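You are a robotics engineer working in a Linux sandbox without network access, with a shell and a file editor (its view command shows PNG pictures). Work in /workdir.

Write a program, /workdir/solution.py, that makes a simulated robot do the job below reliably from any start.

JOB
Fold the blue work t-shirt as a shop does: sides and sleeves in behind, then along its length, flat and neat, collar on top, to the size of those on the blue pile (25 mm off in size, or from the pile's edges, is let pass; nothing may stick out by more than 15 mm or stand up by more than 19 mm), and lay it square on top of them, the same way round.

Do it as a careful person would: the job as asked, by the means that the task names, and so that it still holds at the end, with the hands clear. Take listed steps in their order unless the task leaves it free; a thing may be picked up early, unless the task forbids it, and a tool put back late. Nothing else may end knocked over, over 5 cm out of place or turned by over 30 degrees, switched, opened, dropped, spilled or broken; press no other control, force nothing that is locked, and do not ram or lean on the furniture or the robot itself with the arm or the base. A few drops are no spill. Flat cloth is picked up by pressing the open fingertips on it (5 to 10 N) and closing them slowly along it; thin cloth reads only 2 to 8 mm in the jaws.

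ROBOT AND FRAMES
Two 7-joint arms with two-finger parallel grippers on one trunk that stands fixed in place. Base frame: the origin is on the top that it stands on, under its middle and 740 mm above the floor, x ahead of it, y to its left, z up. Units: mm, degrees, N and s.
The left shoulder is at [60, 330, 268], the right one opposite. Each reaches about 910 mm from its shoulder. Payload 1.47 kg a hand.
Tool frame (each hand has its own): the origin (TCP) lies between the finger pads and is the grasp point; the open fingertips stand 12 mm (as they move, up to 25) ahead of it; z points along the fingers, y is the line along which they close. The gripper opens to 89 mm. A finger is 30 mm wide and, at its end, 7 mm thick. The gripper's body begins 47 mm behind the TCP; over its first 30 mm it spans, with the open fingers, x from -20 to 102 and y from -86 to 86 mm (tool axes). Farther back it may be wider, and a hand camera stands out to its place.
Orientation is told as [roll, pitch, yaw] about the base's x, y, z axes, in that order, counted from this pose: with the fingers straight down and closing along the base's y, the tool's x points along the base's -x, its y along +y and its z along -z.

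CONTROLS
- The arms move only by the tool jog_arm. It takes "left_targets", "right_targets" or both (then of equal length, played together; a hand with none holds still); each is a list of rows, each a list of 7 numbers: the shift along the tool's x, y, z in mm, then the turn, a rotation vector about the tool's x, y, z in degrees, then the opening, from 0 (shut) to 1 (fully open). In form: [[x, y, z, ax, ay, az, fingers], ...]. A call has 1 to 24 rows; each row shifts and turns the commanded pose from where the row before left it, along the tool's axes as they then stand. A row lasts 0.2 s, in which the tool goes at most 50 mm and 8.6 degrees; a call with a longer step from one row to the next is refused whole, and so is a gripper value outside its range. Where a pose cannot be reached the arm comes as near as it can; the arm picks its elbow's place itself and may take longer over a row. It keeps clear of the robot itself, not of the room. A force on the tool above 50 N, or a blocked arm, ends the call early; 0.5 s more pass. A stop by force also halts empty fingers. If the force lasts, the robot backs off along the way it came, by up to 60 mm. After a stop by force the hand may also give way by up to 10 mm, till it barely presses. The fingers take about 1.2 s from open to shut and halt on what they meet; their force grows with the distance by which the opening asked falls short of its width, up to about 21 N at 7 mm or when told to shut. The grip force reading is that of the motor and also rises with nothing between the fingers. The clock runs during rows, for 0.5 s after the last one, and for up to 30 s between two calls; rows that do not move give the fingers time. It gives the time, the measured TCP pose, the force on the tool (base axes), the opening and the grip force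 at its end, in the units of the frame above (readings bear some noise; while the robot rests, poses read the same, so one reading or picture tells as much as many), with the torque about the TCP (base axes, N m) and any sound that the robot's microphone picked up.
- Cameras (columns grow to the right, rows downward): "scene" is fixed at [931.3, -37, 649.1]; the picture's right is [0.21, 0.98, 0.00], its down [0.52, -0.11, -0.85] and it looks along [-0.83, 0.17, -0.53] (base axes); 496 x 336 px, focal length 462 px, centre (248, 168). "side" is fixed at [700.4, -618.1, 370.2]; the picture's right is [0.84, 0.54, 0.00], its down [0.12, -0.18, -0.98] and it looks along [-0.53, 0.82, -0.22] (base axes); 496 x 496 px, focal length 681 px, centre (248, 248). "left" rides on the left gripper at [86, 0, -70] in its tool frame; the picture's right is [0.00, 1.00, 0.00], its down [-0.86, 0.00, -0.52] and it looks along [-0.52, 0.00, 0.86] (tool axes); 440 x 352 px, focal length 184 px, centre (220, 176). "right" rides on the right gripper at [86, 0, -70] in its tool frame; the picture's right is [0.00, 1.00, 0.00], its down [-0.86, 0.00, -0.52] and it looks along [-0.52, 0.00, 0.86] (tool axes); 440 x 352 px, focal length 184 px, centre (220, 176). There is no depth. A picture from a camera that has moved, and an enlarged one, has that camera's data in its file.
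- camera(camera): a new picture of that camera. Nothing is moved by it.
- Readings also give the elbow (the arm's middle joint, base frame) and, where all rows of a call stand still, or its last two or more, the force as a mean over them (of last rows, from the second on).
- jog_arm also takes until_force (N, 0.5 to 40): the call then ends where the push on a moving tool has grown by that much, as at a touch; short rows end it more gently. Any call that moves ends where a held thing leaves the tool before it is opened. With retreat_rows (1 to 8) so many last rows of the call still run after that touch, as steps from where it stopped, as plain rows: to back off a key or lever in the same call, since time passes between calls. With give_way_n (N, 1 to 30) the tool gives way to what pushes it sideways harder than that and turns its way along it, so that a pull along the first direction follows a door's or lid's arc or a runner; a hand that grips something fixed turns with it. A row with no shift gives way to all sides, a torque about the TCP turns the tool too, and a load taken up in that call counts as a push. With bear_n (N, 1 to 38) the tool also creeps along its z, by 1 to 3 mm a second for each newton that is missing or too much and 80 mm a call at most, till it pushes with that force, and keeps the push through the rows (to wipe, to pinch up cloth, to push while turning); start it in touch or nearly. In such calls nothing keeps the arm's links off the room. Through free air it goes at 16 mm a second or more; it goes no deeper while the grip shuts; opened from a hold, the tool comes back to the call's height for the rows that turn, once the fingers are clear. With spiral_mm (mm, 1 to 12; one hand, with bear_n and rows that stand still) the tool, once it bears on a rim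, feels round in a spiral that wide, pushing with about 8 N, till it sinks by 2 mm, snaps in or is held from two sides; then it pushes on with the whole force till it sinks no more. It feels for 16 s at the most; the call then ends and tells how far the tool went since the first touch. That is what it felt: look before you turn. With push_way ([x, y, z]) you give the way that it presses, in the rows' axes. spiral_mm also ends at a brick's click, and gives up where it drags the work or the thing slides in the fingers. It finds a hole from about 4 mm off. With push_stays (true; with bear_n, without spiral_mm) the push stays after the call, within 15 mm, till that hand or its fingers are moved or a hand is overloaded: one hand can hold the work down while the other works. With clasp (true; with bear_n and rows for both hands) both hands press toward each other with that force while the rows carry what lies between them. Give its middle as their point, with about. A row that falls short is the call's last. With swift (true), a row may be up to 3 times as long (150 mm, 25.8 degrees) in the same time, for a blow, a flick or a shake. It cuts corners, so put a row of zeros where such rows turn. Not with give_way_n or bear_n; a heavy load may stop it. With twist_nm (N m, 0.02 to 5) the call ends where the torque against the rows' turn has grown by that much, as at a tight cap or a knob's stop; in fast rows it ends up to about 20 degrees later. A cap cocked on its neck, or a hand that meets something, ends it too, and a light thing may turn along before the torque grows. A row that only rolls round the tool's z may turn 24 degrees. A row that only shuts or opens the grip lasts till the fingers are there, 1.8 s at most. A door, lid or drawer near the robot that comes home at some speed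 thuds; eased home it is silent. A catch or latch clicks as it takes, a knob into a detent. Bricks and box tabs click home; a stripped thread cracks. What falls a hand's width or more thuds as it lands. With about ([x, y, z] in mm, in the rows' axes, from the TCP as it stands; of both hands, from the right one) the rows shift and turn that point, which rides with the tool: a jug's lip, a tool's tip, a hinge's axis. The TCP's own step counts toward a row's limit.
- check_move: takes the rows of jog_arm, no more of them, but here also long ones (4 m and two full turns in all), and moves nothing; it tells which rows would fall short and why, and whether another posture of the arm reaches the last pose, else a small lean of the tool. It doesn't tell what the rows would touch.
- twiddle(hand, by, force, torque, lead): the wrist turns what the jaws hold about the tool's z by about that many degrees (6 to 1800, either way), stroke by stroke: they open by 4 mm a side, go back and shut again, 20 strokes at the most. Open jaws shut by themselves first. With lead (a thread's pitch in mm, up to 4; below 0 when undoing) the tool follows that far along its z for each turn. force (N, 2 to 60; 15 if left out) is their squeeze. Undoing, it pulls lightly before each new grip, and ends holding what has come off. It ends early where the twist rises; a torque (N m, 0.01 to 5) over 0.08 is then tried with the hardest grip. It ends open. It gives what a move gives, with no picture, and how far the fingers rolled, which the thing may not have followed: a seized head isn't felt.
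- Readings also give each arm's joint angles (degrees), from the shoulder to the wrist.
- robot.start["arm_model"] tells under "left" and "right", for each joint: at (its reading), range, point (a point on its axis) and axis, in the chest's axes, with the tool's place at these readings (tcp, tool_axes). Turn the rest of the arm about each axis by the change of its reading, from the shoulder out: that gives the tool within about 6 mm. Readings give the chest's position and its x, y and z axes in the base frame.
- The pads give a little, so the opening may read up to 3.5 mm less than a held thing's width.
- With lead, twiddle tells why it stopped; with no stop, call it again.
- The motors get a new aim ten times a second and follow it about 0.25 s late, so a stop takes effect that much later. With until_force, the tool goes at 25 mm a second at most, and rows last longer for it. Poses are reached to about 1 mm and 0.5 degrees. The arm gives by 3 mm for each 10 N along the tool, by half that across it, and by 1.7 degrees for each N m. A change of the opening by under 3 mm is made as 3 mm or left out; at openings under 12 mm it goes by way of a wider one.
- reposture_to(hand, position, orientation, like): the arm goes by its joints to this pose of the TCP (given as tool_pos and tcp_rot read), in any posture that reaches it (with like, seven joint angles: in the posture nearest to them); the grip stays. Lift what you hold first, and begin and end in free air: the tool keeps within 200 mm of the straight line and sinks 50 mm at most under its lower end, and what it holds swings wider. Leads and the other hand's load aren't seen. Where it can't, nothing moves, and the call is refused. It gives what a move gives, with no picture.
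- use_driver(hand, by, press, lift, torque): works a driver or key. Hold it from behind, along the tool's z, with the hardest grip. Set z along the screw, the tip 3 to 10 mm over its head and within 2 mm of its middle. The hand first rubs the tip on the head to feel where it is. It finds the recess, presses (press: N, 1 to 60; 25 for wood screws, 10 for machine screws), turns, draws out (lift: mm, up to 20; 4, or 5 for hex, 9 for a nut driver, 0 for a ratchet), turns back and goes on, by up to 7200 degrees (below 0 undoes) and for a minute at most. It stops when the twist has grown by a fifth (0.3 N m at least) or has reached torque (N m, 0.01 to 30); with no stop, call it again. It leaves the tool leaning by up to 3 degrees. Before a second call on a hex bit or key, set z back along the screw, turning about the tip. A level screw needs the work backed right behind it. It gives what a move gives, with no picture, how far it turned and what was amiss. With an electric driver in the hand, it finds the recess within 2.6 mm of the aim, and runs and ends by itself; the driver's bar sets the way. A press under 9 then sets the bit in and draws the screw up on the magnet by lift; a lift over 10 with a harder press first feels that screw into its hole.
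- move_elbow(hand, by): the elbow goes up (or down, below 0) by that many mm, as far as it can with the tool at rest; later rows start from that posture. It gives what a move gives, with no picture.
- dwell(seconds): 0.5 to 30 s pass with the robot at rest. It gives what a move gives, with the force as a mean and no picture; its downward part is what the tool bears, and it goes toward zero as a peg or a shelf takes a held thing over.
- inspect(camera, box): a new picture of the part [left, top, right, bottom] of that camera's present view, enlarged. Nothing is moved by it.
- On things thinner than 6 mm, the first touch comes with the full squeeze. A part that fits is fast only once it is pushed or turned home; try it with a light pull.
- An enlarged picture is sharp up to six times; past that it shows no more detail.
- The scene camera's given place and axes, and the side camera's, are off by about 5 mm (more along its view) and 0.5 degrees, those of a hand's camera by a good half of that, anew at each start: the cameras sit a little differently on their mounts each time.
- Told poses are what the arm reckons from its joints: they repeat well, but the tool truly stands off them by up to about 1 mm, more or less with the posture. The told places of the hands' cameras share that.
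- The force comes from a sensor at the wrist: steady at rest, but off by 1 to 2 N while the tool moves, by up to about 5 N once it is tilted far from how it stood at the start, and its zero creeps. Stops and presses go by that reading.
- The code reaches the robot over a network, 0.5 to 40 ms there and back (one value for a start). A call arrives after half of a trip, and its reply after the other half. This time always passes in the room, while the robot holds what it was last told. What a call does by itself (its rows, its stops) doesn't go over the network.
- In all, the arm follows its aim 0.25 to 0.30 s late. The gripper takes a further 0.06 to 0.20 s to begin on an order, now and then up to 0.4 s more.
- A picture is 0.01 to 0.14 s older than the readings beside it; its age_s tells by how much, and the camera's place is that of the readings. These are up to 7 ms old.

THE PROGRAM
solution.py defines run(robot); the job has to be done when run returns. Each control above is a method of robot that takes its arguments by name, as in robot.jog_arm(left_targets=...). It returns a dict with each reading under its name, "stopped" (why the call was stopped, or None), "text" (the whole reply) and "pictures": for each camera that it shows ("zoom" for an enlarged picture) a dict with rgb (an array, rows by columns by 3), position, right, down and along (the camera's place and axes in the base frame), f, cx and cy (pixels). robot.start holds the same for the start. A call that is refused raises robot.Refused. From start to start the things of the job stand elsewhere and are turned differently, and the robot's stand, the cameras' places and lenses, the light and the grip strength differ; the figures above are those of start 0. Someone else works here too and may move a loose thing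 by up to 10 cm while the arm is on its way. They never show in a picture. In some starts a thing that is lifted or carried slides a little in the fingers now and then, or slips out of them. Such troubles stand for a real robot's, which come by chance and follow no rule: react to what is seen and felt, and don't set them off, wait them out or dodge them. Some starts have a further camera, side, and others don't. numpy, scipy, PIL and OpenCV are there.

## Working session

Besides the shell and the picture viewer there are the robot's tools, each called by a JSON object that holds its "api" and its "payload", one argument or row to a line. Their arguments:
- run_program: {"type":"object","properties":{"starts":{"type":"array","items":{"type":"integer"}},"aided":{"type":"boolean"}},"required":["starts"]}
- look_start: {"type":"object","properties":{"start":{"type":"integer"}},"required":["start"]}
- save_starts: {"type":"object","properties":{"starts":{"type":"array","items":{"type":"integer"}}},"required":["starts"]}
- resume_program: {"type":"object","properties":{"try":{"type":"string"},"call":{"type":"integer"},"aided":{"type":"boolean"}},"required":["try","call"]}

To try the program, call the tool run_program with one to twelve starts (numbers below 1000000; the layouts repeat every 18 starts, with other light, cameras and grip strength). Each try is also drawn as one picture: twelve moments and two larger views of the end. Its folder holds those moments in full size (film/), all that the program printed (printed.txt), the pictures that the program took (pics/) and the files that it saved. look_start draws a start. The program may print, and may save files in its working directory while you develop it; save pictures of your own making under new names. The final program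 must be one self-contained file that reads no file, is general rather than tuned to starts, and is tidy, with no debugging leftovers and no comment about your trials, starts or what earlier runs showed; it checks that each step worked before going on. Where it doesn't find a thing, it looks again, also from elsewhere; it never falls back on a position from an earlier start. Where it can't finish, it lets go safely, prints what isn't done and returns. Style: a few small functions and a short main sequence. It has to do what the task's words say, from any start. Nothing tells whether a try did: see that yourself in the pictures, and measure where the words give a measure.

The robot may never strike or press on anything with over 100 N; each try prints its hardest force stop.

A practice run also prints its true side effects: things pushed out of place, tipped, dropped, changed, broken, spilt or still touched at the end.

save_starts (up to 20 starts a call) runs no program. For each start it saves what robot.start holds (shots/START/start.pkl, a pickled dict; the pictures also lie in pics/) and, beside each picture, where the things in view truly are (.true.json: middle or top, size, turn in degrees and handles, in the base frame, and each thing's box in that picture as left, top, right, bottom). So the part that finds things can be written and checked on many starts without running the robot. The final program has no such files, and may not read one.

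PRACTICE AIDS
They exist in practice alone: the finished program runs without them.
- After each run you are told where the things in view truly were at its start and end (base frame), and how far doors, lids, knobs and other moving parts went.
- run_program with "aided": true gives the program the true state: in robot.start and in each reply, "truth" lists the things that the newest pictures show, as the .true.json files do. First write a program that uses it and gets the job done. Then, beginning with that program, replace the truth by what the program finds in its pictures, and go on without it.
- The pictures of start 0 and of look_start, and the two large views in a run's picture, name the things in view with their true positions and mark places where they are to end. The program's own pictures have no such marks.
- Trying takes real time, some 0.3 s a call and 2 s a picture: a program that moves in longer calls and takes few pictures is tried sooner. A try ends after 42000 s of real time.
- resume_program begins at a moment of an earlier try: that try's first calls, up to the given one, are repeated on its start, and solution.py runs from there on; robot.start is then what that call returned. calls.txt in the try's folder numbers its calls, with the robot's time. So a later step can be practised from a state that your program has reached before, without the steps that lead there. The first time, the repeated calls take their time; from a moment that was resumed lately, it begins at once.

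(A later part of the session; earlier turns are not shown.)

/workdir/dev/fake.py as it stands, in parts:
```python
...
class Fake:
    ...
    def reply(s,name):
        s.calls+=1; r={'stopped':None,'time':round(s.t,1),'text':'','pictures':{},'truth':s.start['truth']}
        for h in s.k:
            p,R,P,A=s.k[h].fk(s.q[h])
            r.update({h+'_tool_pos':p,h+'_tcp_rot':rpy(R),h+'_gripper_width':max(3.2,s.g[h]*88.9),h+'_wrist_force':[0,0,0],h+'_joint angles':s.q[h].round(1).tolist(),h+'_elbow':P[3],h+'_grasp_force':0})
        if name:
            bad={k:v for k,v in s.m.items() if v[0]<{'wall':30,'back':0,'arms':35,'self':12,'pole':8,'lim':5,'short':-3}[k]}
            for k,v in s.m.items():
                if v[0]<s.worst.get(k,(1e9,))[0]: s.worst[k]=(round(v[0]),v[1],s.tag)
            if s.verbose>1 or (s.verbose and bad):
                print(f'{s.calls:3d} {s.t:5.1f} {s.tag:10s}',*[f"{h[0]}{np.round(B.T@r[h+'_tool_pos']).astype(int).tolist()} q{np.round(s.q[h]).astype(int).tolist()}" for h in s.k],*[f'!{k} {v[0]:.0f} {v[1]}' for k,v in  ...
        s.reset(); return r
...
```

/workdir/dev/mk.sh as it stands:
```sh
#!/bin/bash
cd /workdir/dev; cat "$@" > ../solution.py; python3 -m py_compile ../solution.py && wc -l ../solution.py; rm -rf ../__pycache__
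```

```bash
cd /workdir/dev; cat src/exp1.py; cat v.py; cat show.sh; ls ../runs; nproc
```

```text
# ---------------------------------------------------------------- experiment
import time as _time
LOG=[]
def UV(p): return (BENCH.T@np.array([*p[:3]] if len(p)>2 else [*p,0],float))
def heapmap(t):
    ref=np.array([[306,-102],[327,81],[339,0],[133,-120],[102,93],[444,310]],float)
    cur=np.array([c[:2] for c in t['own_corners']]+[t['neck'][:2],t['corners'][0][:2]])
    A=ref-ref.mean(0); B=cur-cur.mean(0)
    th=np.arctan2((A[:,0]*B[:,1]-A[:,1]*B[:,0]).sum(),(A*B).sum())
    M=np.array([[np.cos(th),-np.sin(th)],[np.sin(th),np.cos(th)]])
    return (lambda p:UV(M@(np.array(p,float)-ref.mean(0))+cur.mean(0))[:2]),np.degrees(th)
def work(rep):
    w=[x for x in rep.get('truth') or [] if 'work' in x['name']]
    return w[0] if w else None
def top(rep):
    w=[x for x in rep.get('truth') or [] if 'folded' in x['name'] and x['centre'][2]>20]
    return w[0] if w else None
class Dev(Arms):
    tag=''
    def __init__(s,robot): super().__init__(robot); s.t0=_time.time(); s.n=0; s.work=work(robot.start); s.top=top(robot.start); s.real=type(robot).__name__!='Fake'; s.fresh=True
    def mark(s,t):
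        s.tag=t
        if not s.real: s.robot.tag=t
    def call(s,control,**kw):
        try: r=super().call(control,**kw)
        except s.robot.Refused as e:
            s.log('REFUSED',control,str(e)[:300]); raise
        s.n+=1
        if work(r): s.work=work(r)
        if top(r): s.top=top(r)
        if control in('camera','inspect'):
            w=work(r)
            s.log('   pic',kw['camera'],*( [[UV(c).round().astype(int).tolist() for c in w['own_corners']+[w['neck']]],'top',w['top_z'],'open',w['lies_open']] if w else []))
        else:
            l=s.state
            s.log(f"{s.n} {s.tag} t{l['time']} r{_time.time()-s.t0:.0f}",*[f"|{h[0]} {s.tips(h).round().astype(int).tolist()} F{UV(l[h+'_wrist_force']).round(1).tolist()} w{l[h+'_gripper_width']} q{np.round(l[h+'_joint angles']).astype(int).tolist()}" for h in HANDS], r.get('stopped') or '')
        return r
    def reposture(s,h,pose,swivel=0):
        try: super().reposture(h,pose,swivel)
        except s.robot.Refused: s.move(**{h:[(*pose[:2],None)]})
    def log(s,*a):
        if s.real:
            with open('log.txt','a') as f: print(*a,file=f)
DRY=False
def Z(z,place): return max(z,85) if DRY and 0<place[0]<600 and -340<place[1]<80 else z
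def pinch(a,spots,above=70,height=6):
    """spots: hand -> (place, axes)"""
    a.move(**{h:[tips_at(p,max(above,Z(height,p)+20),R,JAWS),tips_at(p,Z(height,p),R,JAWS)] for h,(p,R) in spots.items()})
    rows={h:[[0,0,0,0,0,0,g] for g in (JAWS,JAWS*2/3,JAWS/3,0)] for h in spots}
    a.rows(rows,**({} if DRY else {'bear_n':7}))
def release(a,hands,up=70,opening=.3,out=(0,0)):
    a.move(**{h:[(None,None,opening)] for h in hands})
    a.move(**{h:[(a.pose(h)[0]-35*a.pose(h)[1][:,2],None,None),(a.pose(h)[0]-35*a.pose(h)[1][:,2]+[*out,up],None,None)] for h in hands})
def view(place,height,yaw,opening=1.):
    R=facing(yaw,31*unit(yaw))
    return np.array([*place,height])-R@[86,0,-70],R,opening
def pair(right,way,span,height,axes,rise=0):
    left=np.array(right)+span*unit(way)
    return {'left':tips_at(left,Z(height+rise,left),axes[0]),'right':tips_at(right,Z(height,right),axes[1])}
def carry(a,stations,**kw):
    return a.move(**{h:[s[h] for s in stations] for h in HANDS},**kw)
def stepA(a,V):
    M,th=heapmap(a.work); a.mark('A')
    tip=M(np.array([138,-125])+22*np.array([.93,.37])+24*np.array([-.37,.93])); hem=M([308,-75])
    a.reposture('left',view((790,-90),450,-29)); a.picture('left')
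    a.reposture('right',view((280,-170),520,10)); a.picture('right')
    a.mark('A tip')
    a.reposture('right',tips_at((80,-450),275,facing(0)))
    a.reposture('left',tips_at(tip+[20,0],150,facing(-10+th)),V['sw0'])
    pinch(a,{'left':(tip,facing(-10+th))})
    a.mark('A hem')
    a.move(left=[tips_at(tip+[20,20],100,facing(-25+th)),tips_at((tip[0]+200,min(tip[1]+40,-110)),200,facing(-75,(0,10)))],right=[(None,None,None),tips_at((80,-350),175,facing(55+th),JAWS)])
    a.picture('right')
    pinch(a,{'right':(hem,facing(55+th))})
    a.mark('A out')
    S=V['span']
    ax=lambda lean,yl=-66,yr=0,inw=0:(facing(yl,(0,-lean)),facing(yr,(-inw,-lean)))
    carry(a,[{'left':tips_at((400,-240),355,facing(-77,(0,-15))),'right':tips_at((80,-320),275,facing(15,(0,-15)))},pair((40,-455),0,S-110,430,ax(35,-70,-20))])
    a.reposture('left',pair((40,-455),0,S,430,ax(35,-66,-20))['left'],V['sw1'])
    a.picture('scene'); a.mark('A in')
    carry(a,[pair((25,-405),3,S,175,ax(15,-62,-25,10)),pair((0,-280),11,S,65,ax(0,-52,0,12)),pair((-30,-170),16,S,35,ax(0,-35,10,12)),
             pair((-72,-64),18,S-10,12,(facing(-15,(-14,0)),facing(0,(-5,0))))])
    a.picture('scene')
def stepB(a,V):
    a.mark('B right')
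    release(a,['right'])
    a.reposture('right',view((200,-200),430,10)); a.picture('right')
    w=a.work; c=UV(w['own_corners'][0])[:2]; neck=UV(w['neck'])[:2]
    if DRY or not a.real: c=np.array([-82.,-42]); neck=c+641*unit(7)-232*unit(97)
    ang=heading(neck-c)+np.degrees(np.arctan2(232,641)); e,n=unit(ang),unit(ang+90); a.log('axis',ang,np.linalg.norm(neck-c))
    pr=c+20*e-V['hemflap']*n
    a.reposture('right',tips_at(pr+[15,0],100,facing(ang,-8*e)))
    pinch(a,{'right':(pr,facing(ang,-6*e))},above=50)
    a.picture('right'); a.mark('B left')
    release(a,['left'],up=30,out=(50,-20))
    a.reposture('left',view((630,-120),430,-40)); a.picture('left'); a.picture('scene')
    if a.real and not DRY: neck=UV(a.work['neck'])[:2]
    pl=neck-28*e+138*n
    a.reposture('left',tips_at(pl,110,facing(ang)),V['sw2'])
    pinch(a,{'left':(pl,facing(ang))},above=90)
    a.picture('left'); a.mark('B fold')
    span=np.linalg.norm(pl-pr); T=V['tension']; H=V['lift']; L=V['lean']
    e,n=unit(15),unit(105); end=np.array([-78.,-62]); ax=lambda l,yr=15,i=10,il=0:(facing(15,-l*n-il*e),facing(yr,-i*e))
    carry(a,[pair(pr+[25,-25],ang+1,span+T/2,60,(facing(ang),facing(ang,-10*e))),pair((5,-295),14,span+T,H,ax(0))])
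    a.picture('scene'); a.picture('side')
    carry(a,[pair((-25,-215),15,span+T,150,ax(0)),pair(end-45*n+[4,0],15,span+T,25,ax(L,10,7,6)),pair(end,15,span,5,ax(L,8,5,8))])
    a.picture('scene')
    release(a,HANDS,up=30)
    return end,span
def survey(a):
    a.reposture('left',view((650,-60),430,-33)); a.reposture('right',view((190,-200),430,10)); a.picture('left'); a.picture('right'); a.picture('scene')
def stepC(a,V,end,span):
    a.mark('C look'); e,n=unit(15),unit(105)
    survey(a)
    pr=end-262*n; pl=end+span*e-(272-V['lean']*.3)*n; way=heading(pl-pr)
    a.mark('C pinch')
    a.reposture('right',tips_at(pr+[15,0],100,facing(15,-10*e)))
    a.reposture('left',tips_at(pl,110,facing(15)),V['sw3'])
    pinch(a,{'left':(pl,facing(15)),'right':(pr,facing(15,-7*e))},above=90)
    a.picture('left'); a.picture('right'); a.mark('C fold')
    T=V['tension']; H=V['lift']; L=V['lean']; ax=lambda l:(facing(15,l*n),facing(15,l*n-10*e))
    carry(a,[pair(pr+50*n+[8,0],way,span+T/2,60,ax(0)),pair(pr+V['back']*n,way,span+T,H,ax(0))])
    a.picture('scene'); a.picture('side')
    carry(a,[pair(pr+40*n+[5,0],way,span+T,25,ax(L)),pair(pr+[3,0],way,span,5,ax(L))])
    a.picture('scene')
    release(a,HANDS,up=30)
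    return pr,span,way
def reach(point,height):
    d=point-BASE['right']; lim=np.interp(height,[50,150,250,410],[898,912,920,912])
    return point-max(0,np.linalg.norm(d)-lim)*unit(heading(d))
def stepD(a,V,pr2,span,way):
    a.mark('D look'); e,n=unit(way),unit(way+90)
    survey(a)
    t=a.top; pc=UV(t['centre'])[:2]; rot=t['yaw']-45
    mid=pr2+(span+28+24-352)*e
    spin=V['spin']
    pl=mid+14*n; pr=mid+250*n; S=236
    a.mark('D pinch')
    a.reposture('right',tips_at(pr+[-20,0],110,facing(-75+spin)),V['swr'])
    a.reposture('left',tips_at(pl+[100,0],110,facing(-75)),V['swl'])
    pinch(a,{'left':(pl,facing(-75)),'right':(pr,facing(-75+spin))},above=90)
    a.picture('left'); a.picture('right'); a.mark('D lift')
    def st(r,way,z,tl,tr,S=S+V['dten'],tow=None):
        r=np.array(r,float); l=r+S*unit(way)
        return {'left':tips_at(l,z,facing(way,tl*unit(way))),'right':tips_at(r,z,facing(way+spin,tr*unit(way if tow is None else tow)))}
    x,y=unit(rot),unit(rot+90)
    fin=pc-S/2*x-(174-8)*y
    def over(d,z,tl,tr):
        r=reach(fin+d*y,z); b=heading(r-BASE['right'])
        return st(r,rot,z,tl,tr,tow=b)
    carry(a,[st(pr+[10,-20],-72,110,0,0),st(pr+[60,-90],-55,260,5,5,tow=0),st((340,-110),-25,410,10,25,tow=0)])
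    a.picture('scene'); a.picture('side'); a.mark('D over')
    carry(a,[st((480,-20),-8,420,15,50,tow=15),over(350,415,25,80)])
    a.picture('scene'); a.picture('side'); a.picture('right'); a.mark('D drape')
    carry(a,[over(290,355,25,77),over(190,245,25,70),over(95,140,28,64),over(25,65,32,58),over(0,50,35,57)],step=V['dstep'])
    a.picture('scene'); a.picture('left'); a.picture('right'); a.mark('D off')
    release(a,HANDS)
    a.move(left=[view(pc,430,-30)],right=[tips_at((400,-330),200,facing(spin,(40,0)),.5)]); a.picture('left'); a.picture('side'); a.picture('scene')
V0=dict(sw0=20,sw1=0,sw2=0,sw3=0,span=535,tension=18,lift=245,lean=20,back=225,spin=0,dten=8,dstep=48,hemflap=94,swl=0,swr=0)
VAR={}
def run(robot):
    a=Dev(robot); key=tuple(int(c) for c in a.work['centre'][:2]); V={**V0,**VAR.get(key,{})}; a.log(key,V)
    stepA(a,V); end,span=stepB(a,V); stepD(a,V,*stepC(a,V,end,span))
import sys,glob,json,os; sys.path.insert(0,'/workdir/dev')
from lib import *
def runs(): return sorted(glob.glob('/workdir/runs/*'),key=lambda s:int(s.split('/')[-1].split('_')[0]))
def last(): return runs()[-1]
def rd(n): return [r for r in runs() if int(r.split('/')[-1].split('_')[0])==int(n)][0]
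def load(f):
    d={k:(np.array(v) if isinstance(v,list) else v) for k,v in json.load(open(f[:-4]+'.json')).items()}
    d['rgb']=np.array(Image.open(f).convert('RGB')); d['name']=os.path.basename(f)[:-4]; return d
def pics(run,first=1):
    return [load(f) for f in sorted(glob.glob(run+'/pics/*.png')) if int(os.path.basename(f)[:3])>=first]
def sheet(ims,n=3,w=520,out='/workdir/dev/o.png',gain=1.25,names=None,asp=0.8):
    h=int(w*asp); T=[]
    for i,im in enumerate(ims):
        s=min(w/im.shape[1],h/im.shape[0]); t=np.zeros((h,w,3),np.uint8)
        r=cv2.resize(im,(int(im.shape[1]*s),int(im.shape[0]*s)),interpolation=cv2.INTER_AREA if s<1 else cv2.INTER_CUBIC); t[:r.shape[0],:r.shape[1]]=np.clip(r*float(gain),0,255)
        cv2.putText(t,names[i] if names else str(i),(4,16),0,0.5,(255,255,0),1); T.append(t)
    while len(T)%n: T.append(np.zeros_like(T[0]))
    Image.fromarray(np.vstack([np.hstack(T[i:i+n]) for i in range(0,len(T),n)])).save(out)
if __name__=='__main__':
    n=int(sys.argv[1]) if len(sys.argv)>1 else 3; w=int(sys.argv[2]) if len(sys.argv)>2 else 440
    p=pics(rd(sys.argv[3]) if len(sys.argv)>3 else last())
    sheet([q['rgb'] for q in p],n,w,names=[q['name'] for q in p])
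def finger_mask(shape,opening=0.3):
    m=np.ones(shape[:2],np.uint8)
    m[312:]=0
    return m
def comp(ps,u=(-180,760),v=(-420,200),res=2,z=2):
    U,V=np.meshgrid(np.arange(u[0],u[1],res),np.arange(v[1],v[0],-res)); P=np.stack([(U-V)*S2,(U+V)*S2,np.full(U.shape,z)],-1)
    out=np.zeros(U.shape+(3,),np.uint8); best=np.full(U.shape,-1e9)
    for p in ps:
        uv=np.nan_to_num(project(p,P),nan=-99).astype(np.float32)-.5
        im=cv2.remap(p['rgb'],uv[...,0],uv[...,1],cv2.INTER_CUBIC); f=im.astype(float)
        ok=(uv[...,0]>0)&(uv[...,0]<p['rgb'].shape[1]-1)&(uv[...,1]>0)&(uv[...,1]<p['rgb'].shape[0]*.88)
        blue=(f[...,2]-f[...,0])/(f.sum(-1)+30)>.1
        sc=np.where(ok,-np.linalg.norm(P-p['position'],axis=-1)-600*((uv[...,1]>200)&(np.abs(uv[...,0]-220)<150)&~blue),-1e8)
        k=sc>best; out[k]=im[k]; best[k]=sc[k]
    return out
def stage(run,S,pick,n=3,w=600,u=(-180,760),v=(-420,200),z=2,gain=1.2):
    ims=[]
    for s in S:
        P=pics(f'/workdir/runs/{run:03d}_start{s}'); L=[p for p in P if 'left' in p['name']]; R=[p for p in P if 'right' in p['name']]
        res=(u[1]-u[0])/w
        try: ims.append(grid_uv(comp(pick(L,R,P),u,v,res,z),u,v,res,200))
        except IndexError: ims.append(np.zeros((10,10,3),np.uint8))
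    sheet(ims,n,w,names=[str(s) for s in S],asp=(v[1]-v[0])/(u[1]-u[0]),gain=gain)
PILES={0:(699,-64,0),1:(771,-83,9),2:(785,-115,2),3:(797,-101,2),4:(713,-97,3),5:(784,-33,-9),6:(794,-86,18),7:(785,-112,-6),8:(783,-107,-1),9:(801,-135,5),10:(776,-104,-9),11:(769,-88,-6),13:(794,-46,-2),14:(776,-94,2),15:(776,-54,1),16:(690,-65,16),17:(769,-37,0)}
def pileview(p,s,z,res=.8,half=(220,250),box=True):
    u,v,rot=PILES[s%18] if np.isscalar(s) else s; a=np.radians(rot)
    X,Y=np.meshgrid(np.arange(-half[0],half[0],res),np.arange(half[1],-half[1],-res))
    U=u+X*np.cos(a)-Y*np.sin(a); V=v+X*np.sin(a)+Y*np.cos(a)
    uv=np.nan_to_num(project(p,np.stack([(U-V)*S2,(U+V)*S2,np.full(U.shape,z)],-1)),nan=-99).astype(np.float32)-.5
    im=cv2.remap(p['rgb'],uv[...,0],uv[...,1],cv2.INTER_CUBIC)
    if box:
        c=lambda x,y:(int((x+half[0])/res),int((half[1]-y)/res))
        cv2.rectangle(im,c(-143,186),c(143,-186),(255,255,0),1); cv2.rectangle(im,c(-168,211),c(168,-211),(255,80,80),1); cv2.rectangle(im,c(-118,161),c(118,-161),(255,80,80),1)
    return im
cd /workdir; date; r=$(ls -d runs/* | tail -1); sed -E 's/q\[[^]]*\]//g' $r/log.txt | cut -c1-250; cd dev; python3 v.py ${1:-4} ${2:-490}
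002_start2
003_start2
004_start2
005_start2
005_start7
005_start8
005_start9
006_start9
007_start0
007_start1
007_start13
007_start2
007_start3
007_start7
007_start8
007_start9
008_start9
009_start13
010_start13
010_start2
010_start5
010_start6
010_start9
011_start1
011_start11
011_start13
011_start14
011_start15
011_start2
011_start3
011_start4
011_start5
011_start7
011_start8
011_start9
012_start2
013_start7
014_start7
015_start7
016_start7
2
```

```bash
cd /workdir/dev; sed -i "s/max(3.2,s.g\[h\]\*88.9)/max(7 if s.tag=='lay_on_pile' else 3.2,s.g[h]*88.9)/" fake.py; sed -i "s/'back':0,/'back':-100,/" fake.py; ./mk.sh src/main.py src/wrap.py; time python3 fake2.py 1 7 0 2>&1 | cut -c1-260
```

```text
663 ../solution.py
start 7
   # PILE [ 784.5 -112.9] -5.9 275 351 short [ 82. -18.] back 15.0
   # LAYOUT 7 {'rise': 0, 'tip': 6, 'tension': 24, 'narrower': 16, 'near': 58, 'far': 46, 'extra': 12, 'kink': 10, 'twist': 0, 'tilt': 4, 'longer': -2, 'bias': 4, 'top': 332, 'step': 48, 'nudge': 40, 'hang': 5}
 18  34.4 spread     l[420, 95, 36] q[-22, -23, 3, 175, 13, 44, 0] r[-83, -67, 37] q[64, -23, 48, 170, 41, 38, 29] !lim 3 r J4
 20  36.2 spread     l[450, 86, 130] q[-24, -35, 3, 163, 9, 67, 3] r[-58, -76, 131] q[63, -42, 35, 163, 31, 64, 27] !pole -10 r f2
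 21  38.4 find_pile  l[760, 96, 396] q[-48, -5, 0, 101, 31, 78, -83] r[-58, -76, 131] q[63, -42, 35, 163, 31, 64, 27] !pole -10 r f2
   # PILE [ 784.5 -112.9] -6.0 275 351 short [ 83. -19.] back 15.0
 23  40.6 find_shirt l[550, 116, 336] q[-55, -47, 0, 143, 31, 82, -89] r[-58, -76, 131] q[63, -42, 35, 163, 31, 64, 27] !pole -10 r f2
   # SHIRT [ 408. -224.] 8.1 wall [231. 232. 230. 231. 307. 334. 250.] front [ -68.  -81.  -95. -107. -120. -131. -143.] ends [152. 185. 166. 185. 151.] [-377. -485. -485.]
 31  48.7 fold_wall_side l[518, -82, 32] q[-24, 5, 26, 151, -5, 25, 60] r[-65, -165, 31] q[81, -29, 0, 180, 8, 40, 21] !lim 1 r J4
 32  52.3 fold_wall_side l[518, -82, 32] q[-24, 5, 26, 151, -5, 25, 60] r[-65, -165, 31] q[81, -29, 0, 180, 8, 40, 21] !lim 1 r J4
 33  56.0 fold_wall_side l[482, 95, 28] q[-21, -20, -9, 178, 46, 25, -13] r[-92, -58, 28] q[73, -4, 42, 158, -4, 45, 66] !pole -15 r cam !lim 2 r J4
 34  56.7 fold_wall_side l[482, 95, 28] q[-21, -20, -9, 178, 46, 25, -13] r[-92, -58, 28] q[73, -4, 42, 158, -4, 45, 66] !pole -15 r cam !lim 3 l J4
 35  57.8 fold_wall_side l[483, 108, 121] q[-39, -47, -3, 175, 24, 55, 5] r[-91, -45, 121] q[77, -21, 38, 151, 7, 66, 55] !pole -7 r cam !lim 3 l J4
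 36  60.0 find_pile  l[760, 96, 396] q[-48, -5, 0, 101, 31, 78, -83] r[-91, -45, 121] q[77, -21, 38, 151, 7, 66, 55] !pole -7 r cam
   # PILE [ 784.5 -112.9] -6.0 275 351 short [ 83. -19.] back 15.0
 38  62.2 find_shirt l[550, 116, 336] q[-55, -47, 0, 143, 31, 82, -89] r[-91, -45, 121] q[77, -21, 38, 151, 7, 66, 55] !pole -7 r cam
   # SHIRT [388. -68.] 15.9 wall [134. 133. 134. 133. 134. 134. 133.] front [-172. -198. -227. -230. -275. -298. -246.] ends [152. 184. 166. 182. 151.] [-485. -484. -484.]
 46  70.3 fold_front_side l[549, -153, 32] q[-16, 16, 22, 135, -12, 30, 76] r[-22, -313, 32] q[36, -29, 0, 180, -6, 38, -19] !lim 1 r J4
 47  73.9 fold_front_side l[549, -153, 32] q[-16, 16, 22, 135, -12, 30, 76] r[-22, -313, 32] q[36, -29, 0, 180, -6, 38, -19] !lim 1 r J4
 48  77.8 fold_front_side l[551, -161, 28] q[-15, 30, 27, 114, -22, 61, 86] r[-19, -321, 28] q[40, -12, -19, 168, 5, 47, -42] !pole -22 r f2 !lim 3 r J4
   # PILE [ 784.5 -112.9] -6.0 275 351 short [ 83. -19.] back 15.0
   # SHIRT [388. -68.] 15.9 wall [134. 133. 134. 133. 134. 134. 133.] front [-127. -130. -132. -134. -135. -139. -140.] ends [152. 184. 166. 182. 151.] [-486. -484. -484.]
   # PILE [ 749.4 -113. ] -6.2 275 351 short [ 53. -53.] back 33.0
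   # SHIRT [388. -68.] 15.9 wall [134. 133. 134. 133. 134. 134. 133.] front [-127. -130. -132. -134. -135. -139. -140.] ends [152. 184. 166. 182. 151.] [-486. -484. -484.]
 67 102.1 lay_on_pile l[550, 116, 336] q[-55, -47, 0, 143, 31, 82, -89] r[211, -39, 144] q[59, 9, 22, 121, -18, 56, 121] !arms 4 Lup2-Rf2
 71 105.8 lay_on_pile l[255, -202, 31] q[23, 21, 23, 127, -3, 54, 18] r[211, -39, 31] q[61, 22, 18, 124, -28, 42, 131] !arms 34 Lsho-Rf2
   # DRAPE span 158 tilt 7 short [ -4. -53.]
over [-2. -9. -3. -3.] (None, 0)
130 {'wall': (67, 'up', 'spread'), 'back': (-26, 'up', 'fold_front_side'), 'arms': (4, 'Lup2-Rf2', 'lay_on_pile'), 'self': (27, 'l wri-col', 'fold_wall_side'), 'pole': (-22, 'r f2', 'fold_front_side'), 'lim': (1, 'r J4', 'fold_front_side'), 'short': (0, 'right
start 0
   # PILE [699. -65.] 0.0 274 350 short [  4. -84.] back 60.0
   # LAYOUT 0 {'rise': 0, 'tip': 6, 'tension': 24, 'narrower': 16, 'near': 58, 'far': 46, 'extra': 12, 'kink': 10, 'twist': 0, 'tilt': 4, 'longer': -2, 'bias': 4, 'top': 332, 'step': 48, 'nudge': 40, 'hang': 5}
 18  34.4 spread     l[379, 87, 34] q[-16, -22, -1, 175, 18, 50, -1] r[-123, -75, 36] q[63, -25, 50, 169, 46, 48, 26] !lim 3 r J4
 20  36.2 spread     l[415, 78, 126] q[-19, -33, -2, 163, 12, 72, 3] r[-93, -84, 129] q[61, -42, 36, 162, 34, 73, 25] !pole -15 r f2
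 21  38.4 find_pile  l[760, 96, 396] q[-48, -5, 0, 101, 31, 78, -83] r[-93, -84, 129] q[61, -42, 36, 162, 34, 73, 25] !pole -15 r f2
   # PILE [699. -65.] 0.0 274 350 short [  4. -84.] back 60.0
 23  40.6 find_shirt l[550, 116, 336] q[-55, -47, 0, 143, 31, 82, -89] r[-93, -84, 129] q[61, -42, 36, 162, 34, 73, 25] !pole -15 r f2
   # SHIRT [ 364. -234.] 7.8 wall [228. 230. 230. 230. 308. 332. 248.] front [ -61.  -73.  -87.  -98. -110. -121. -132.] ends [153. 187. 165. 186. 152.] [-319. -485. -486.]
 31  48.7 fold_wall_side l[478, -92, 32] q[-19, 2, 28, 154, -2, 24, 64] r[-105, -172, 30] q[82, -29, 0, 180, 14, 48, 18] !lim 1 r J4
 32  52.3 fold_wall_side l[478, -92, 32] q[-19, 2, 28, 154, -2, 24, 64] r[-105, -172, 30] q[82, -29, 0, 180, 14, 48, 18] !lim 1 r J4
 33  56.0 fold_wall_side l[443, 87, 28] q[-80, -64, 73, 181, 89, 78, -27] r[-132, -67, 28] q[77, -3, 41, 157, 6, 50, 60] !self -39 l wri-sho !pole -14 r cam !lim 0 l J4
 34  56.7 fold_wall_side l[443, 87, 28] q[-80, -64, 73, 181, 89, 78, -27] r[-132, -67, 28] q[77, -3, 41, 157, 6, 50, 60] !self -39 l wri-sho !pole -14 r cam !lim 0 l J4
 35  57.8 fold_wall_side l[444, 100, 121] q[-85, -81, 45, 176, 60, 99, -22] r[-126, -53, 119] q[79, -19, 38, 150, 12, 71, 52] !self -27 l wri-sho !pole -6 r cam !lim 0 l J4
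 36  60.0 find_pile  l[760, 96, 396] q[-48, -5, 0, 101, 31, 78, -83] r[-126, -53, 119] q[79, -19, 38, 150, 12, 71, 52] !pole 1 r cam
   # PILE [699. -65.] 0.0 274 350 short [  4. -84.] back 60.0
 38  62.2 find_shirt l[550, 116, 336] q[-55, -47, 0, 143, 31, 82, -89] r[-126, -53, 119] q[79, -19, 38, 150, 12, 71, 52] !pole 1 r cam
   # SHIRT [345. -78.] 15.7 wall [133. 134. 133. 133. 134. 134. 135.] front [-164. -188. -217. -231. -265. -287. -246.] ends [151. 185. 165. 183. 152.] [-486. -483. -484.]
 46  70.3 fold_front_side l[505, -161, 32] q[-12, 13, 23, 139, -11, 29, 80] r[-62, -320, 30] q[36, -28, 0, 180, -11, 47, -15] !lim 1 r J4
 47  73.9 fold_front_side l[505, -161, 32] q[-12, 13, 23, 139, -11, 29, 80] r[-62, -320, 30] q[36, -28, 0, 180, -11, 47, -15] !lim 1 r J4
 48  77.8 fold_front_side l[507, -169, 28] q[-11, 28, 28, 118, -20, 59, 90] r[-60, -328, 27] q[38, -12, -18, 169, -3, 52, -37] !pole -25 r f2 !lim 3 r J4
   # PILE [699. -65.] 0.0 274 350 short [  4. -84.] back 60.0
   # SHIRT [345. -78.] 15.7 wall [133. 134. 133. 133. 134. 134. 135.] front [-126. -128. -132. -132. -135. -138. -139.] ends [151. 185. 165. 183. 152.] [-486. -483. -484.]
 57  88.4 lay_on_pile l[550, 116, 336] q[-55, -47, 0, 143, 31, 82, -89] r[169, -48, 144] q[60, 1, 22, 130, -14, 55, 121] !arms 34 Lup2-Rf2
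   # DRAPE span 157 tilt 1 short [ -4. -84.]
over [  0. -10.  -4.  -4.] (None, 0)
117 {'wall': (47, 'elb', 'fold_front_side'), 'back': (-24, 'up', 'fold_front_side'), 'self': (-39, 'l wri-sho', 'fold_wall_side'), 'pole': (-25, 'r f2', 'fold_front_side'), 'lim': (0, 'l J4', 'fold_wall_side'), 'short': (-2, 'left', 'fold_wall_side'), 'arms': 
real	0m6.006s
user	0m5.686s
sys	0m0.510s
```

```bash
cd /workdir; cut -c1-240 runs/011_start7/log.txt | head -70
```

```text
(322, 77) {'sw0': 20, 'sw1': 30, 'sw2': 25, 'sw3': 25, 'span': 535, 'tension': 10, 'lift': 245, 'lean': 20, 'back': 225, 'spin': 90, 'dten': 8, 'dstep': 25, 'hemflap': 94, 'swl': 0, 'swr': 0}
1 A t3.7 r3 |l [768, -78, 324] F[0.7, -0.4, -0.7] w88.8 q[-20, -9, 4, 119, 2, 38, -2] |r [332, -324, 263] F[0.0, 0.0, 0.1] w88.8 q[28, 9, 13, 96, -2, 75, -139] 
   pic left [[117, -293, 2], [279, -206, 6], [219, -262, 1], [3, -161, 3], [160, -14, 6]] top 65.0 open 0.29
3 A t7.3 r6 |l [768, -78, 324] F[0.6, -0.4, -0.5] w88.8 q[-20, -9, 4, 119, 2, 38, -2] |r [256, -175, 394] F[-0.1, -0.3, -0.8] w88.8 q[58, -29, 0, 125, -2, 53, 4] 
   pic right [[117, -293, 2], [279, -206, 6], [219, -262, 1], [3, -161, 3], [160, -14, 6]] top 65.0 open 0.29
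5 A tip t9.2 r8 |l [768, -78, 324] F[0.8, -0.5, -0.6] w88.8 q[-20, -9, 4, 119, 2, 38, -2] |r [80, -450, 275] F[0.3, 0.1, 0.0] w88.8 q[12, -31, 0, 134, 0, 77, -32] 
6 A tip t12.0 r10 |l [53, -160, 150] F[-0.2, 0.1, -0.2] w88.8 q[51, -7, 26, 133, 4, 53, 100] |r [80, -451, 275] F[0.0, 0.0, -0.1] w88.8 q[12, -31, 0, 134, 0, 77, -33] 
7 A tip t13.5 r23 |l [33, -160, 6] F[-0.1, 0.1, 0.2] w35.6 q[58, 14, 21, 138, -10, 29, 111] |r [80, -451, 275] F[0.2, 0.4, -0.2] w88.8 q[12, -31, 0, 134, 0, 77, -33] 
8 A tip t16.7 r114 |l [32, -162, 2] F[-0.6, -0.1, 6.5] w4.4 q[58, 15, 20, 138, -11, 28, 112] |r [80, -451, 275] F[0.1, -0.0, -0.2] w88.8 q[12, -31, 0, 134, 0, 77, -33] 
9 A hem t19.1 r191 |l [234, -119, 197] F[-0.3, 0.1, -0.7] w4.4 q[48, -21, 4, 137, 3, 74, 20] |r [79, -349, 175] F[-0.1, -0.1, -0.1] w35.2 q[28, -37, 2, 154, 1, 64, -61] 
   pic right [[117, -293, 4], [279, -206, 6], [219, -262, 1], [227, -95, 205], [160, -13, 6]] top 212.0 open 0.24
11 A hem t20.7 r233 |l [234, -119, 197] F[-0.4, 0.2, -0.5] w4.4 q[48, -21, 4, 137, 3, 74, 20] |r [141, -279, 7] F[0.1, 0.2, -0.2] w35.2 q[32, -1, 13, 158, 0, 23, -46] 
12 A hem t23.9 r333 |l [234, -119, 197] F[-0.4, 0.3, -0.6] w4.4 q[48, -21, 4, 137, 3, 74, 20] |r [143, -279, 2] F[1.0, 0.3, 6.0] w4.0 q[32, 0, 13, 157, 0, 22, -46] 
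13 A out t27.4 r512 |l [463, -456, 430] F[1.1, 0.3, -1.2] w3.6 q[38, 14, -15, 77, 18, 58, -7] |r [40, -455, 428] F[0.3, 0.1, -1.9] w3.6 q[8, -48, 16, 128, -20, 85, -5] 
14 A out t29.1 r588 |l [575, -454, 430] F[0.7, 0.3, -1.3] w3.6 q[-4, 27, 29, 60, 2, 63, -3] |r [40, -455, 428] F[0.9, 0.2, -1.9] w3.6 q[8, -48, 16, 128, -20, 85, -5] 
   pic scene [[18, -448, 422], [33, -500, -23], [416, -478, -243], [564, -433, 420], [617, -457, 69]] top 442.0 open 0.09
16 A in t33.4 r766 |l [426, 99, 14] F[-0.1, -0.3, 1.8] w4.0 q[-22, -25, 3, 175, 11, 42, 2] |r [-74, -65, 11] F[0.7, -0.1, 0.0] w3.6 q[64, -23, 48, 170, 40, 35, 30] 
   pic scene [[-97, -64, 11], [-19, -390, -149], [508, -393, -196], [402, 105, 23], [595, -200, 2]] top 35.0 open 0.73
18 B right t34.6 r801 |l [426, 98, 14] F[0.1, -0.1, 1.8] w4.0 q[-22, -25, 3, 175, 11, 42, 2] |r [-74, -64, 11] F[0.1, 0.1, 0.1] w26.8 q[64, -23, 48, 170, 40, 35, 30] 
19 B right t35.8 r832 |l [426, 98, 14] F[-0.1, -0.3, 2.0] w4.0 q[-22, -25, 3, 175, 11, 42, 2] |r [-71, -65, 117] F[0.2, 0.1, 0.1] w26.8 q[66, -46, 36, 163, 32, 65, 31] 
20 B right t37.4 r876 |l [426, 98, 14] F[-0.2, -0.1, 2.0] w4.0 q[-22, -25, 3, 175, 11, 42, 2] |r [176, -205, 304] F[-0.1, -0.1, -0.9] w26.8 q[55, -48, 1, 151, 0, 46, 1] 
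   pic right [[-91, -48, 2], [-17, -392, -147], [509, -397, -196], [402, 104, 23], [595, -200, 2]] top 35.0 open 0.73
axis 7.386912460521597 701.8496990096954
22 B right t38.6 r909 |l [426, 99, 14] F[-0.0, -0.3, 2.0] w4.0 q[-22, -25, 3, 175, 11, 42, 2] |r [-45, -140, 100] F[-0.1, -0.1, -0.2] w26.4 q[82, -44, 2, 170, 6, 62, 27] 
23 B right t39.8 r940 |l [426, 98, 14] F[-0.1, 0.0, 2.1] w4.0 q[-22, -25, 3, 175, 11, 42, 2] |r [-58, -137, 6] F[0.4, 0.4, 0.0] w35.6 q[85, -27, 5, 180, 11, 32, 27] 
24 B right t42.8 r1025 |l [426, 98, 14] F[-0.1, -0.1, 1.8] w4.0 q[-22, -25, 3, 175, 11, 42, 2] |r [-56, -136, 3] F[0.7, 0.3, 5.4] w4.4 q[85, -26, 5, 180, 12, 31, 27] 
   pic right [[-90, -62, 2], [-30, -387, -133], [505, -400, -195], [402, 104, 23], [595, -200, 2]] top 35.0 open 0.73
26 B left t44.7 r1078 |l [427, 98, 13] F[-0.4, 0.5, 0.0] w26.8 q[-22, -24, 3, 175, 11, 42, 2] |r [-56, -136, 3] F[0.7, 0.7, 5.3] w4.4 q[85, -26, 5, 180, 12, 31, 27] 
27 B left t45.9 r1111 |l [486, 78, 76] F[-0.2, 0.6, 0.1] w26.8 q[-24, -22, 2, 160, 7, 55, 3] |r [-56, -136, 3] F[0.7, 0.4, 5.4] w4.4 q[85, -26, 5, 180, 12, 31, 27] 
28 B left t47.1 r1145 |l [611, -104, 305] F[1.4, -0.7, -0.8] w26.8 q[-3, -31, 0, 142, -1, 38, 2] |r [-56, -136, 3] F[1.0, 0.6, 5.4] w4.4 q[85, -26, 5, 180, 12, 31, 27] 
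   pic left [[-90, -62, 2], [-30, -388, -132], [503, -401, -196], [404, 116, 11], [595, -203, 2]] top 29.0 open 0.74
   pic scene [[-90, -62, 2], [-30, -388, -132], [503, -401, -196], [404, 116, 11], [595, -203, 2]] top 29.0 open 0.74
31 B left t48.9 r1195 |l [550, -70, 110] F[-0.4, 0.1, -0.1] w26.8 q[-26, -11, 25, 144, 6, 46, 46] |r [-56, -136, 3] F[0.8, 0.7, 5.4] w4.4 q[85, -26, 5, 180, 12, 31, 27] 
32 B left t50.0 r1223 |l [549, -69, 5] F[-0.1, 0.1, -0.4] w36.0 q[-27, 7, 24, 148, -7, 26, 56] |r [-56, -136, 3] F[0.6, 0.5, 5.3] w4.4 q[85, -26, 5, 180, 12, 31, 27] 
33 B left t57.2 r1417 |l [550, -71, 2] F[-0.4, -0.1, 6.0] w3.6 q[-27, 8, 24, 148, -8, 25, 56] |r [-56, -136, 3] F[0.8, 0.4, 5.4] w4.4 q[85, -26, 5, 180, 12, 31, 27] 
   pic left [[-91, -62, 2], [-30, -387, -133], [510, -401, -191], [432, 122, 4], [595, -193, 2]] top 23.0 open 0.74
35 B fold t59.3 r1465 |l [607, -144, 241] F[-0.8, -0.3, -1.0] w3.6 q[-25, -1, 26, 112, 0, 70, 60] |r [5, -297, 242] F[0.6, -0.1, -0.4] w4.4 q[63, -50, -14, 147, -12, 92, -4] 
   pic scene [[-23, -299, 164], [26, -380, -121], [564, -404, -161], [514, -158, 35], [645, -211, 132]] top 257.0 open 0.37
   pic side [[-23, -300, 164], [26, -380, -121], [564, -404, -161], [513, -154, 35], [646, -211, 133]] top 257.0 open 0.37
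38 B fold t61.9 r1530 |l [513, 98, 5] F[0.8, 0.1, 0.0] w3.6 q[-24, -13, -12, 171, 44, 27, -16] |r [-80, -62, 5] F[1.0, -1.0, 4.1] w4.4 q[90, -16, 19, 171, 18, 28, 38] 
   pic scene [[-87, -131, 2], [1, -392, -46], [553, -386, -23], [475, -98, 2], [573, -19, 2]] top 23.0 open 0.75
40 B fold t63.9 r1582 |l [513, 98, 6] F[1.7, 0.6, 2.0] w26.8 q[-24, -13, -12, 171, 44, 27, -16] |r [-80, -62, 6] F[0.1, 0.3, 0.4] w26.4 q[90, -16, 19, 171, 18, 29, 38] 
41 B fold t64.9 r1602 |l [515, 111, 68] F[0.6, 0.5, -0.5] w26.8 q[-35, -30, -9, 170, 24, 44, -1] |r [-77, -62, 69] F[0.1, 0.2, 0.0] w26.4 q[89, -32, 17, 168, 17, 47, 38] 
42 C look t67.0 r1643 |l [629, -46, 302] F[0.9, -0.5, -0.7] w26.8 q[-11, -36, 0, 145, -1, 40, 2] |r [-76, -62, 69] F[0.1, 0.1, -0.1] w26.4 q[89, -31, 17, 168, 17, 47, 38] 
43 C look t68.4 r1673 |l [629, -46, 302] F[1.0, -0.3, -0.8] w26.8 q[-11, -36, 0, 145, -1, 40, 2] |r [165, -205, 305] F[0.0, 0.1, -0.8] w26.4 q[56, -50, 1, 152, 0, 47, 2] 
   pic left [[-82, -141, 2], [4, -390, -51], [553, -385, -25], [474, -98, 2], [573, -21, 2]] top 22.0 open 0.75
   pic right [[-82, -141, 2], [4, -390, -51], [553, -385, -25], [474, -98, 2], [573, -21, 2]] top 22.0 open 0.75
   pic scene [[-82, -141, 2], [4, -390, -51], [553, -385, -25], [474, -98, 2], [573, -21, 2]] top 22.0 open 0.75
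47 C pinch t69.8 r1699 |l [629, -46, 302] F[0.7, -0.4, -0.6] w26.8 q[-11, -36, 0, 145, -1, 40, 2] |r [4, -315, 100] F[0.1, -0.2, -0.2] w26.4 q[38, -41, 0, 168, -4, 62, -20] 
48 C pinch t72.6 r1766 |l [582, -160, 110] F[-0.1, 0.0, -0.3] w26.8 q[-15, 6, 19, 126, -3, 48, 66] |r [5, -315, 100] F[0.1, 0.1, 0.2] w26.4 q[38, -41, 0, 168, -4, 62, -20] 
49 C pinch t74.6 r1813 |l [582, -161, 7] F[0.0, 0.3, -0.5] w35.6 q[-16, 20, 20, 129, -12, 33, 73] |r [-11, -315, 6] F[0.1, -0.0, 0.2] w35.6 q[36, -27, 0, 180, -6, 34, -20] 
50 C pinch t82.0 r2011 |l [584, -162, 2] F[-0.6, -0.1, 7.0] w4.0 q[-16, 21, 19, 129, -13, 32, 74] |r [-9, -316, 3] F[0.2, 1.1, 6.1] w3.6 q[35, -26, 0, 180, -6, 33, -20] 
   pic left [[-81, -151, 2], [0, -390, -36], [560, -380, -19], [476, -104, 1], [578, -31, 2]] top 22.0 open 0.75
   pic right [[-81, -151, 2], [0, -390, -36], [560, -380, -19], [476, -104, 1], [578, -31, 2]] top 22.0 open 0.75
53 C fold t84.2 r2076 |l [532, 61, 241] F[-0.8, -0.1, -0.5] w2.0 q[-27, -38, 7, 143, 4, 75, 37] |r [-69, -96, 243] F[0.8, 0.4, -0.1] w3.6 q[62, -50, 22, 145, 20, 92, 14] 
   pic scene [[-78, -151, 2], [-59, -141, 155], [460, 18, 22], [476, -103, 7], [554, 67, 112]] top 252.0 open 0.22
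   pic side [[-78, -151, 2], [-60, -139, 155], [460, 18, 22], [476, -103, 7], [553, 69, 112]] top 252.0 open 0.22
56 C fold t87.2 r2147 |l [586, -160, 5] F[-0.1, 0.4, 1.3] w2.0 q[-13, 33, 22, 107, -22, 63, 82] |r [-8, -316, 6] F[-0.4, 1.4, 9.5] w3.2 q[41, -12, -20, 167, 8, 45, -45] 
   pic scene [[-74, -151, 2], [-26, -258, 2], [460, 17, 10], [473, -108, 1], [584, -31, 2]] top 25.0 open 0.52
58 C fold t89.2 r2200 |l [586, -160, 5] F[-0.2, 1.2, 1.6] w26.8 q[-13, 33, 22, 107, -22, 63, 82] |r [-8, -316, 8] F[-0.1, -0.1, 3.6] w26.8 q[41, -12, -20, 167, 8, 45, -45] 
59 C fold t91.0 r2218 |l [589, -172, 67] F[-0.6, 0.2, -0.1] w27.2 q[-12, 29, 24, 102, -19, 71, 80] |r [1, -326, 66] F[-0.1, 0.1, 0.4] w26.4 q[38, -23, -19, 162, 3, 60, -40] 
60 D look t93.3 r2220 |l [629, -46, 303] F[0.9, -0.4, -0.8] w27.2 q[-10, -36, 0, 145, -1, 40, 2] |r [1, -326, 66] F[-0.1, 0.0, 0.3] w26.4 q[38, -23, -19, 162, 3, 60, -40] 
61 D look t95.0 r2222 |l [629, -46, 304] F[0.9, -0.5, -1.1] w27.2 q[-10, -36, 0, 145, -1, 40, 2] |r [165, -204, 305] F[-0.1, -0.1, -0.7] w26.4 q[56, -50, 1, 153, 0, 47, 2] 
   pic left [[-74, -151, 2], [-25, -258, 2], [460, 17, 10], [472, -107, 2], [584, -28, 2]] top 24.0 open 0.53
   pic right [[-74, -151, 2], [-25, -258, 2], [460, 17, 10], [472, -107, 2], [584, -28, 2]] top 24.0 open 0.53
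   pic scene [[-74, -151, 2], [-25, -258, 2], [460, 17, 10], [472, -107, 2], [584, -28, 2]] top 24.0 open 0.53
65 D pinch t97.0 r2224 |l [629, -46, 304] F[0.8, -0.4, -1.0] w27.2 q[-11, -36, 0, 145, -1, 40, 2] |r [208, 6, 109] F[0.1, -0.1, -0.3] w26.4 q[74, 10, 6, 121, -2, 49, 21] 
66 D pinch t98.7 r2225 |l [388, -223, 110] F[-0.5, 0.1, -0.1] w27.2 q[27, 0, 3, 134, 0, 46, 0] |r [208, 5, 110] F[0.3, -0.1, 0.0] w26.4 q[74, 10, 6, 121, -2, 49, 21] 
67 D pinch t100.8 r2247 |l [288, -222, 6] F[-0.1, 0.1, 0.3] w36.0 q[34, 12, 9, 141, -4, 28, 17] |r [228, 6, 6] F[0.1, 0.2, 0.0] w36.0 q[77, 24, 2, 121, -2, 35, 20] 
68 D pinch t108.2 r2464 |l [288, -224, 4] F[0.5, 0.9, 6.6] w4.0 q[34, 12, 9, 140, -5, 28, 17] |r [230, 7, 4] F[0.7, -1.1, 6.9] w5.6 q[77, 25, 2, 120, -2, 35, 20] 
```

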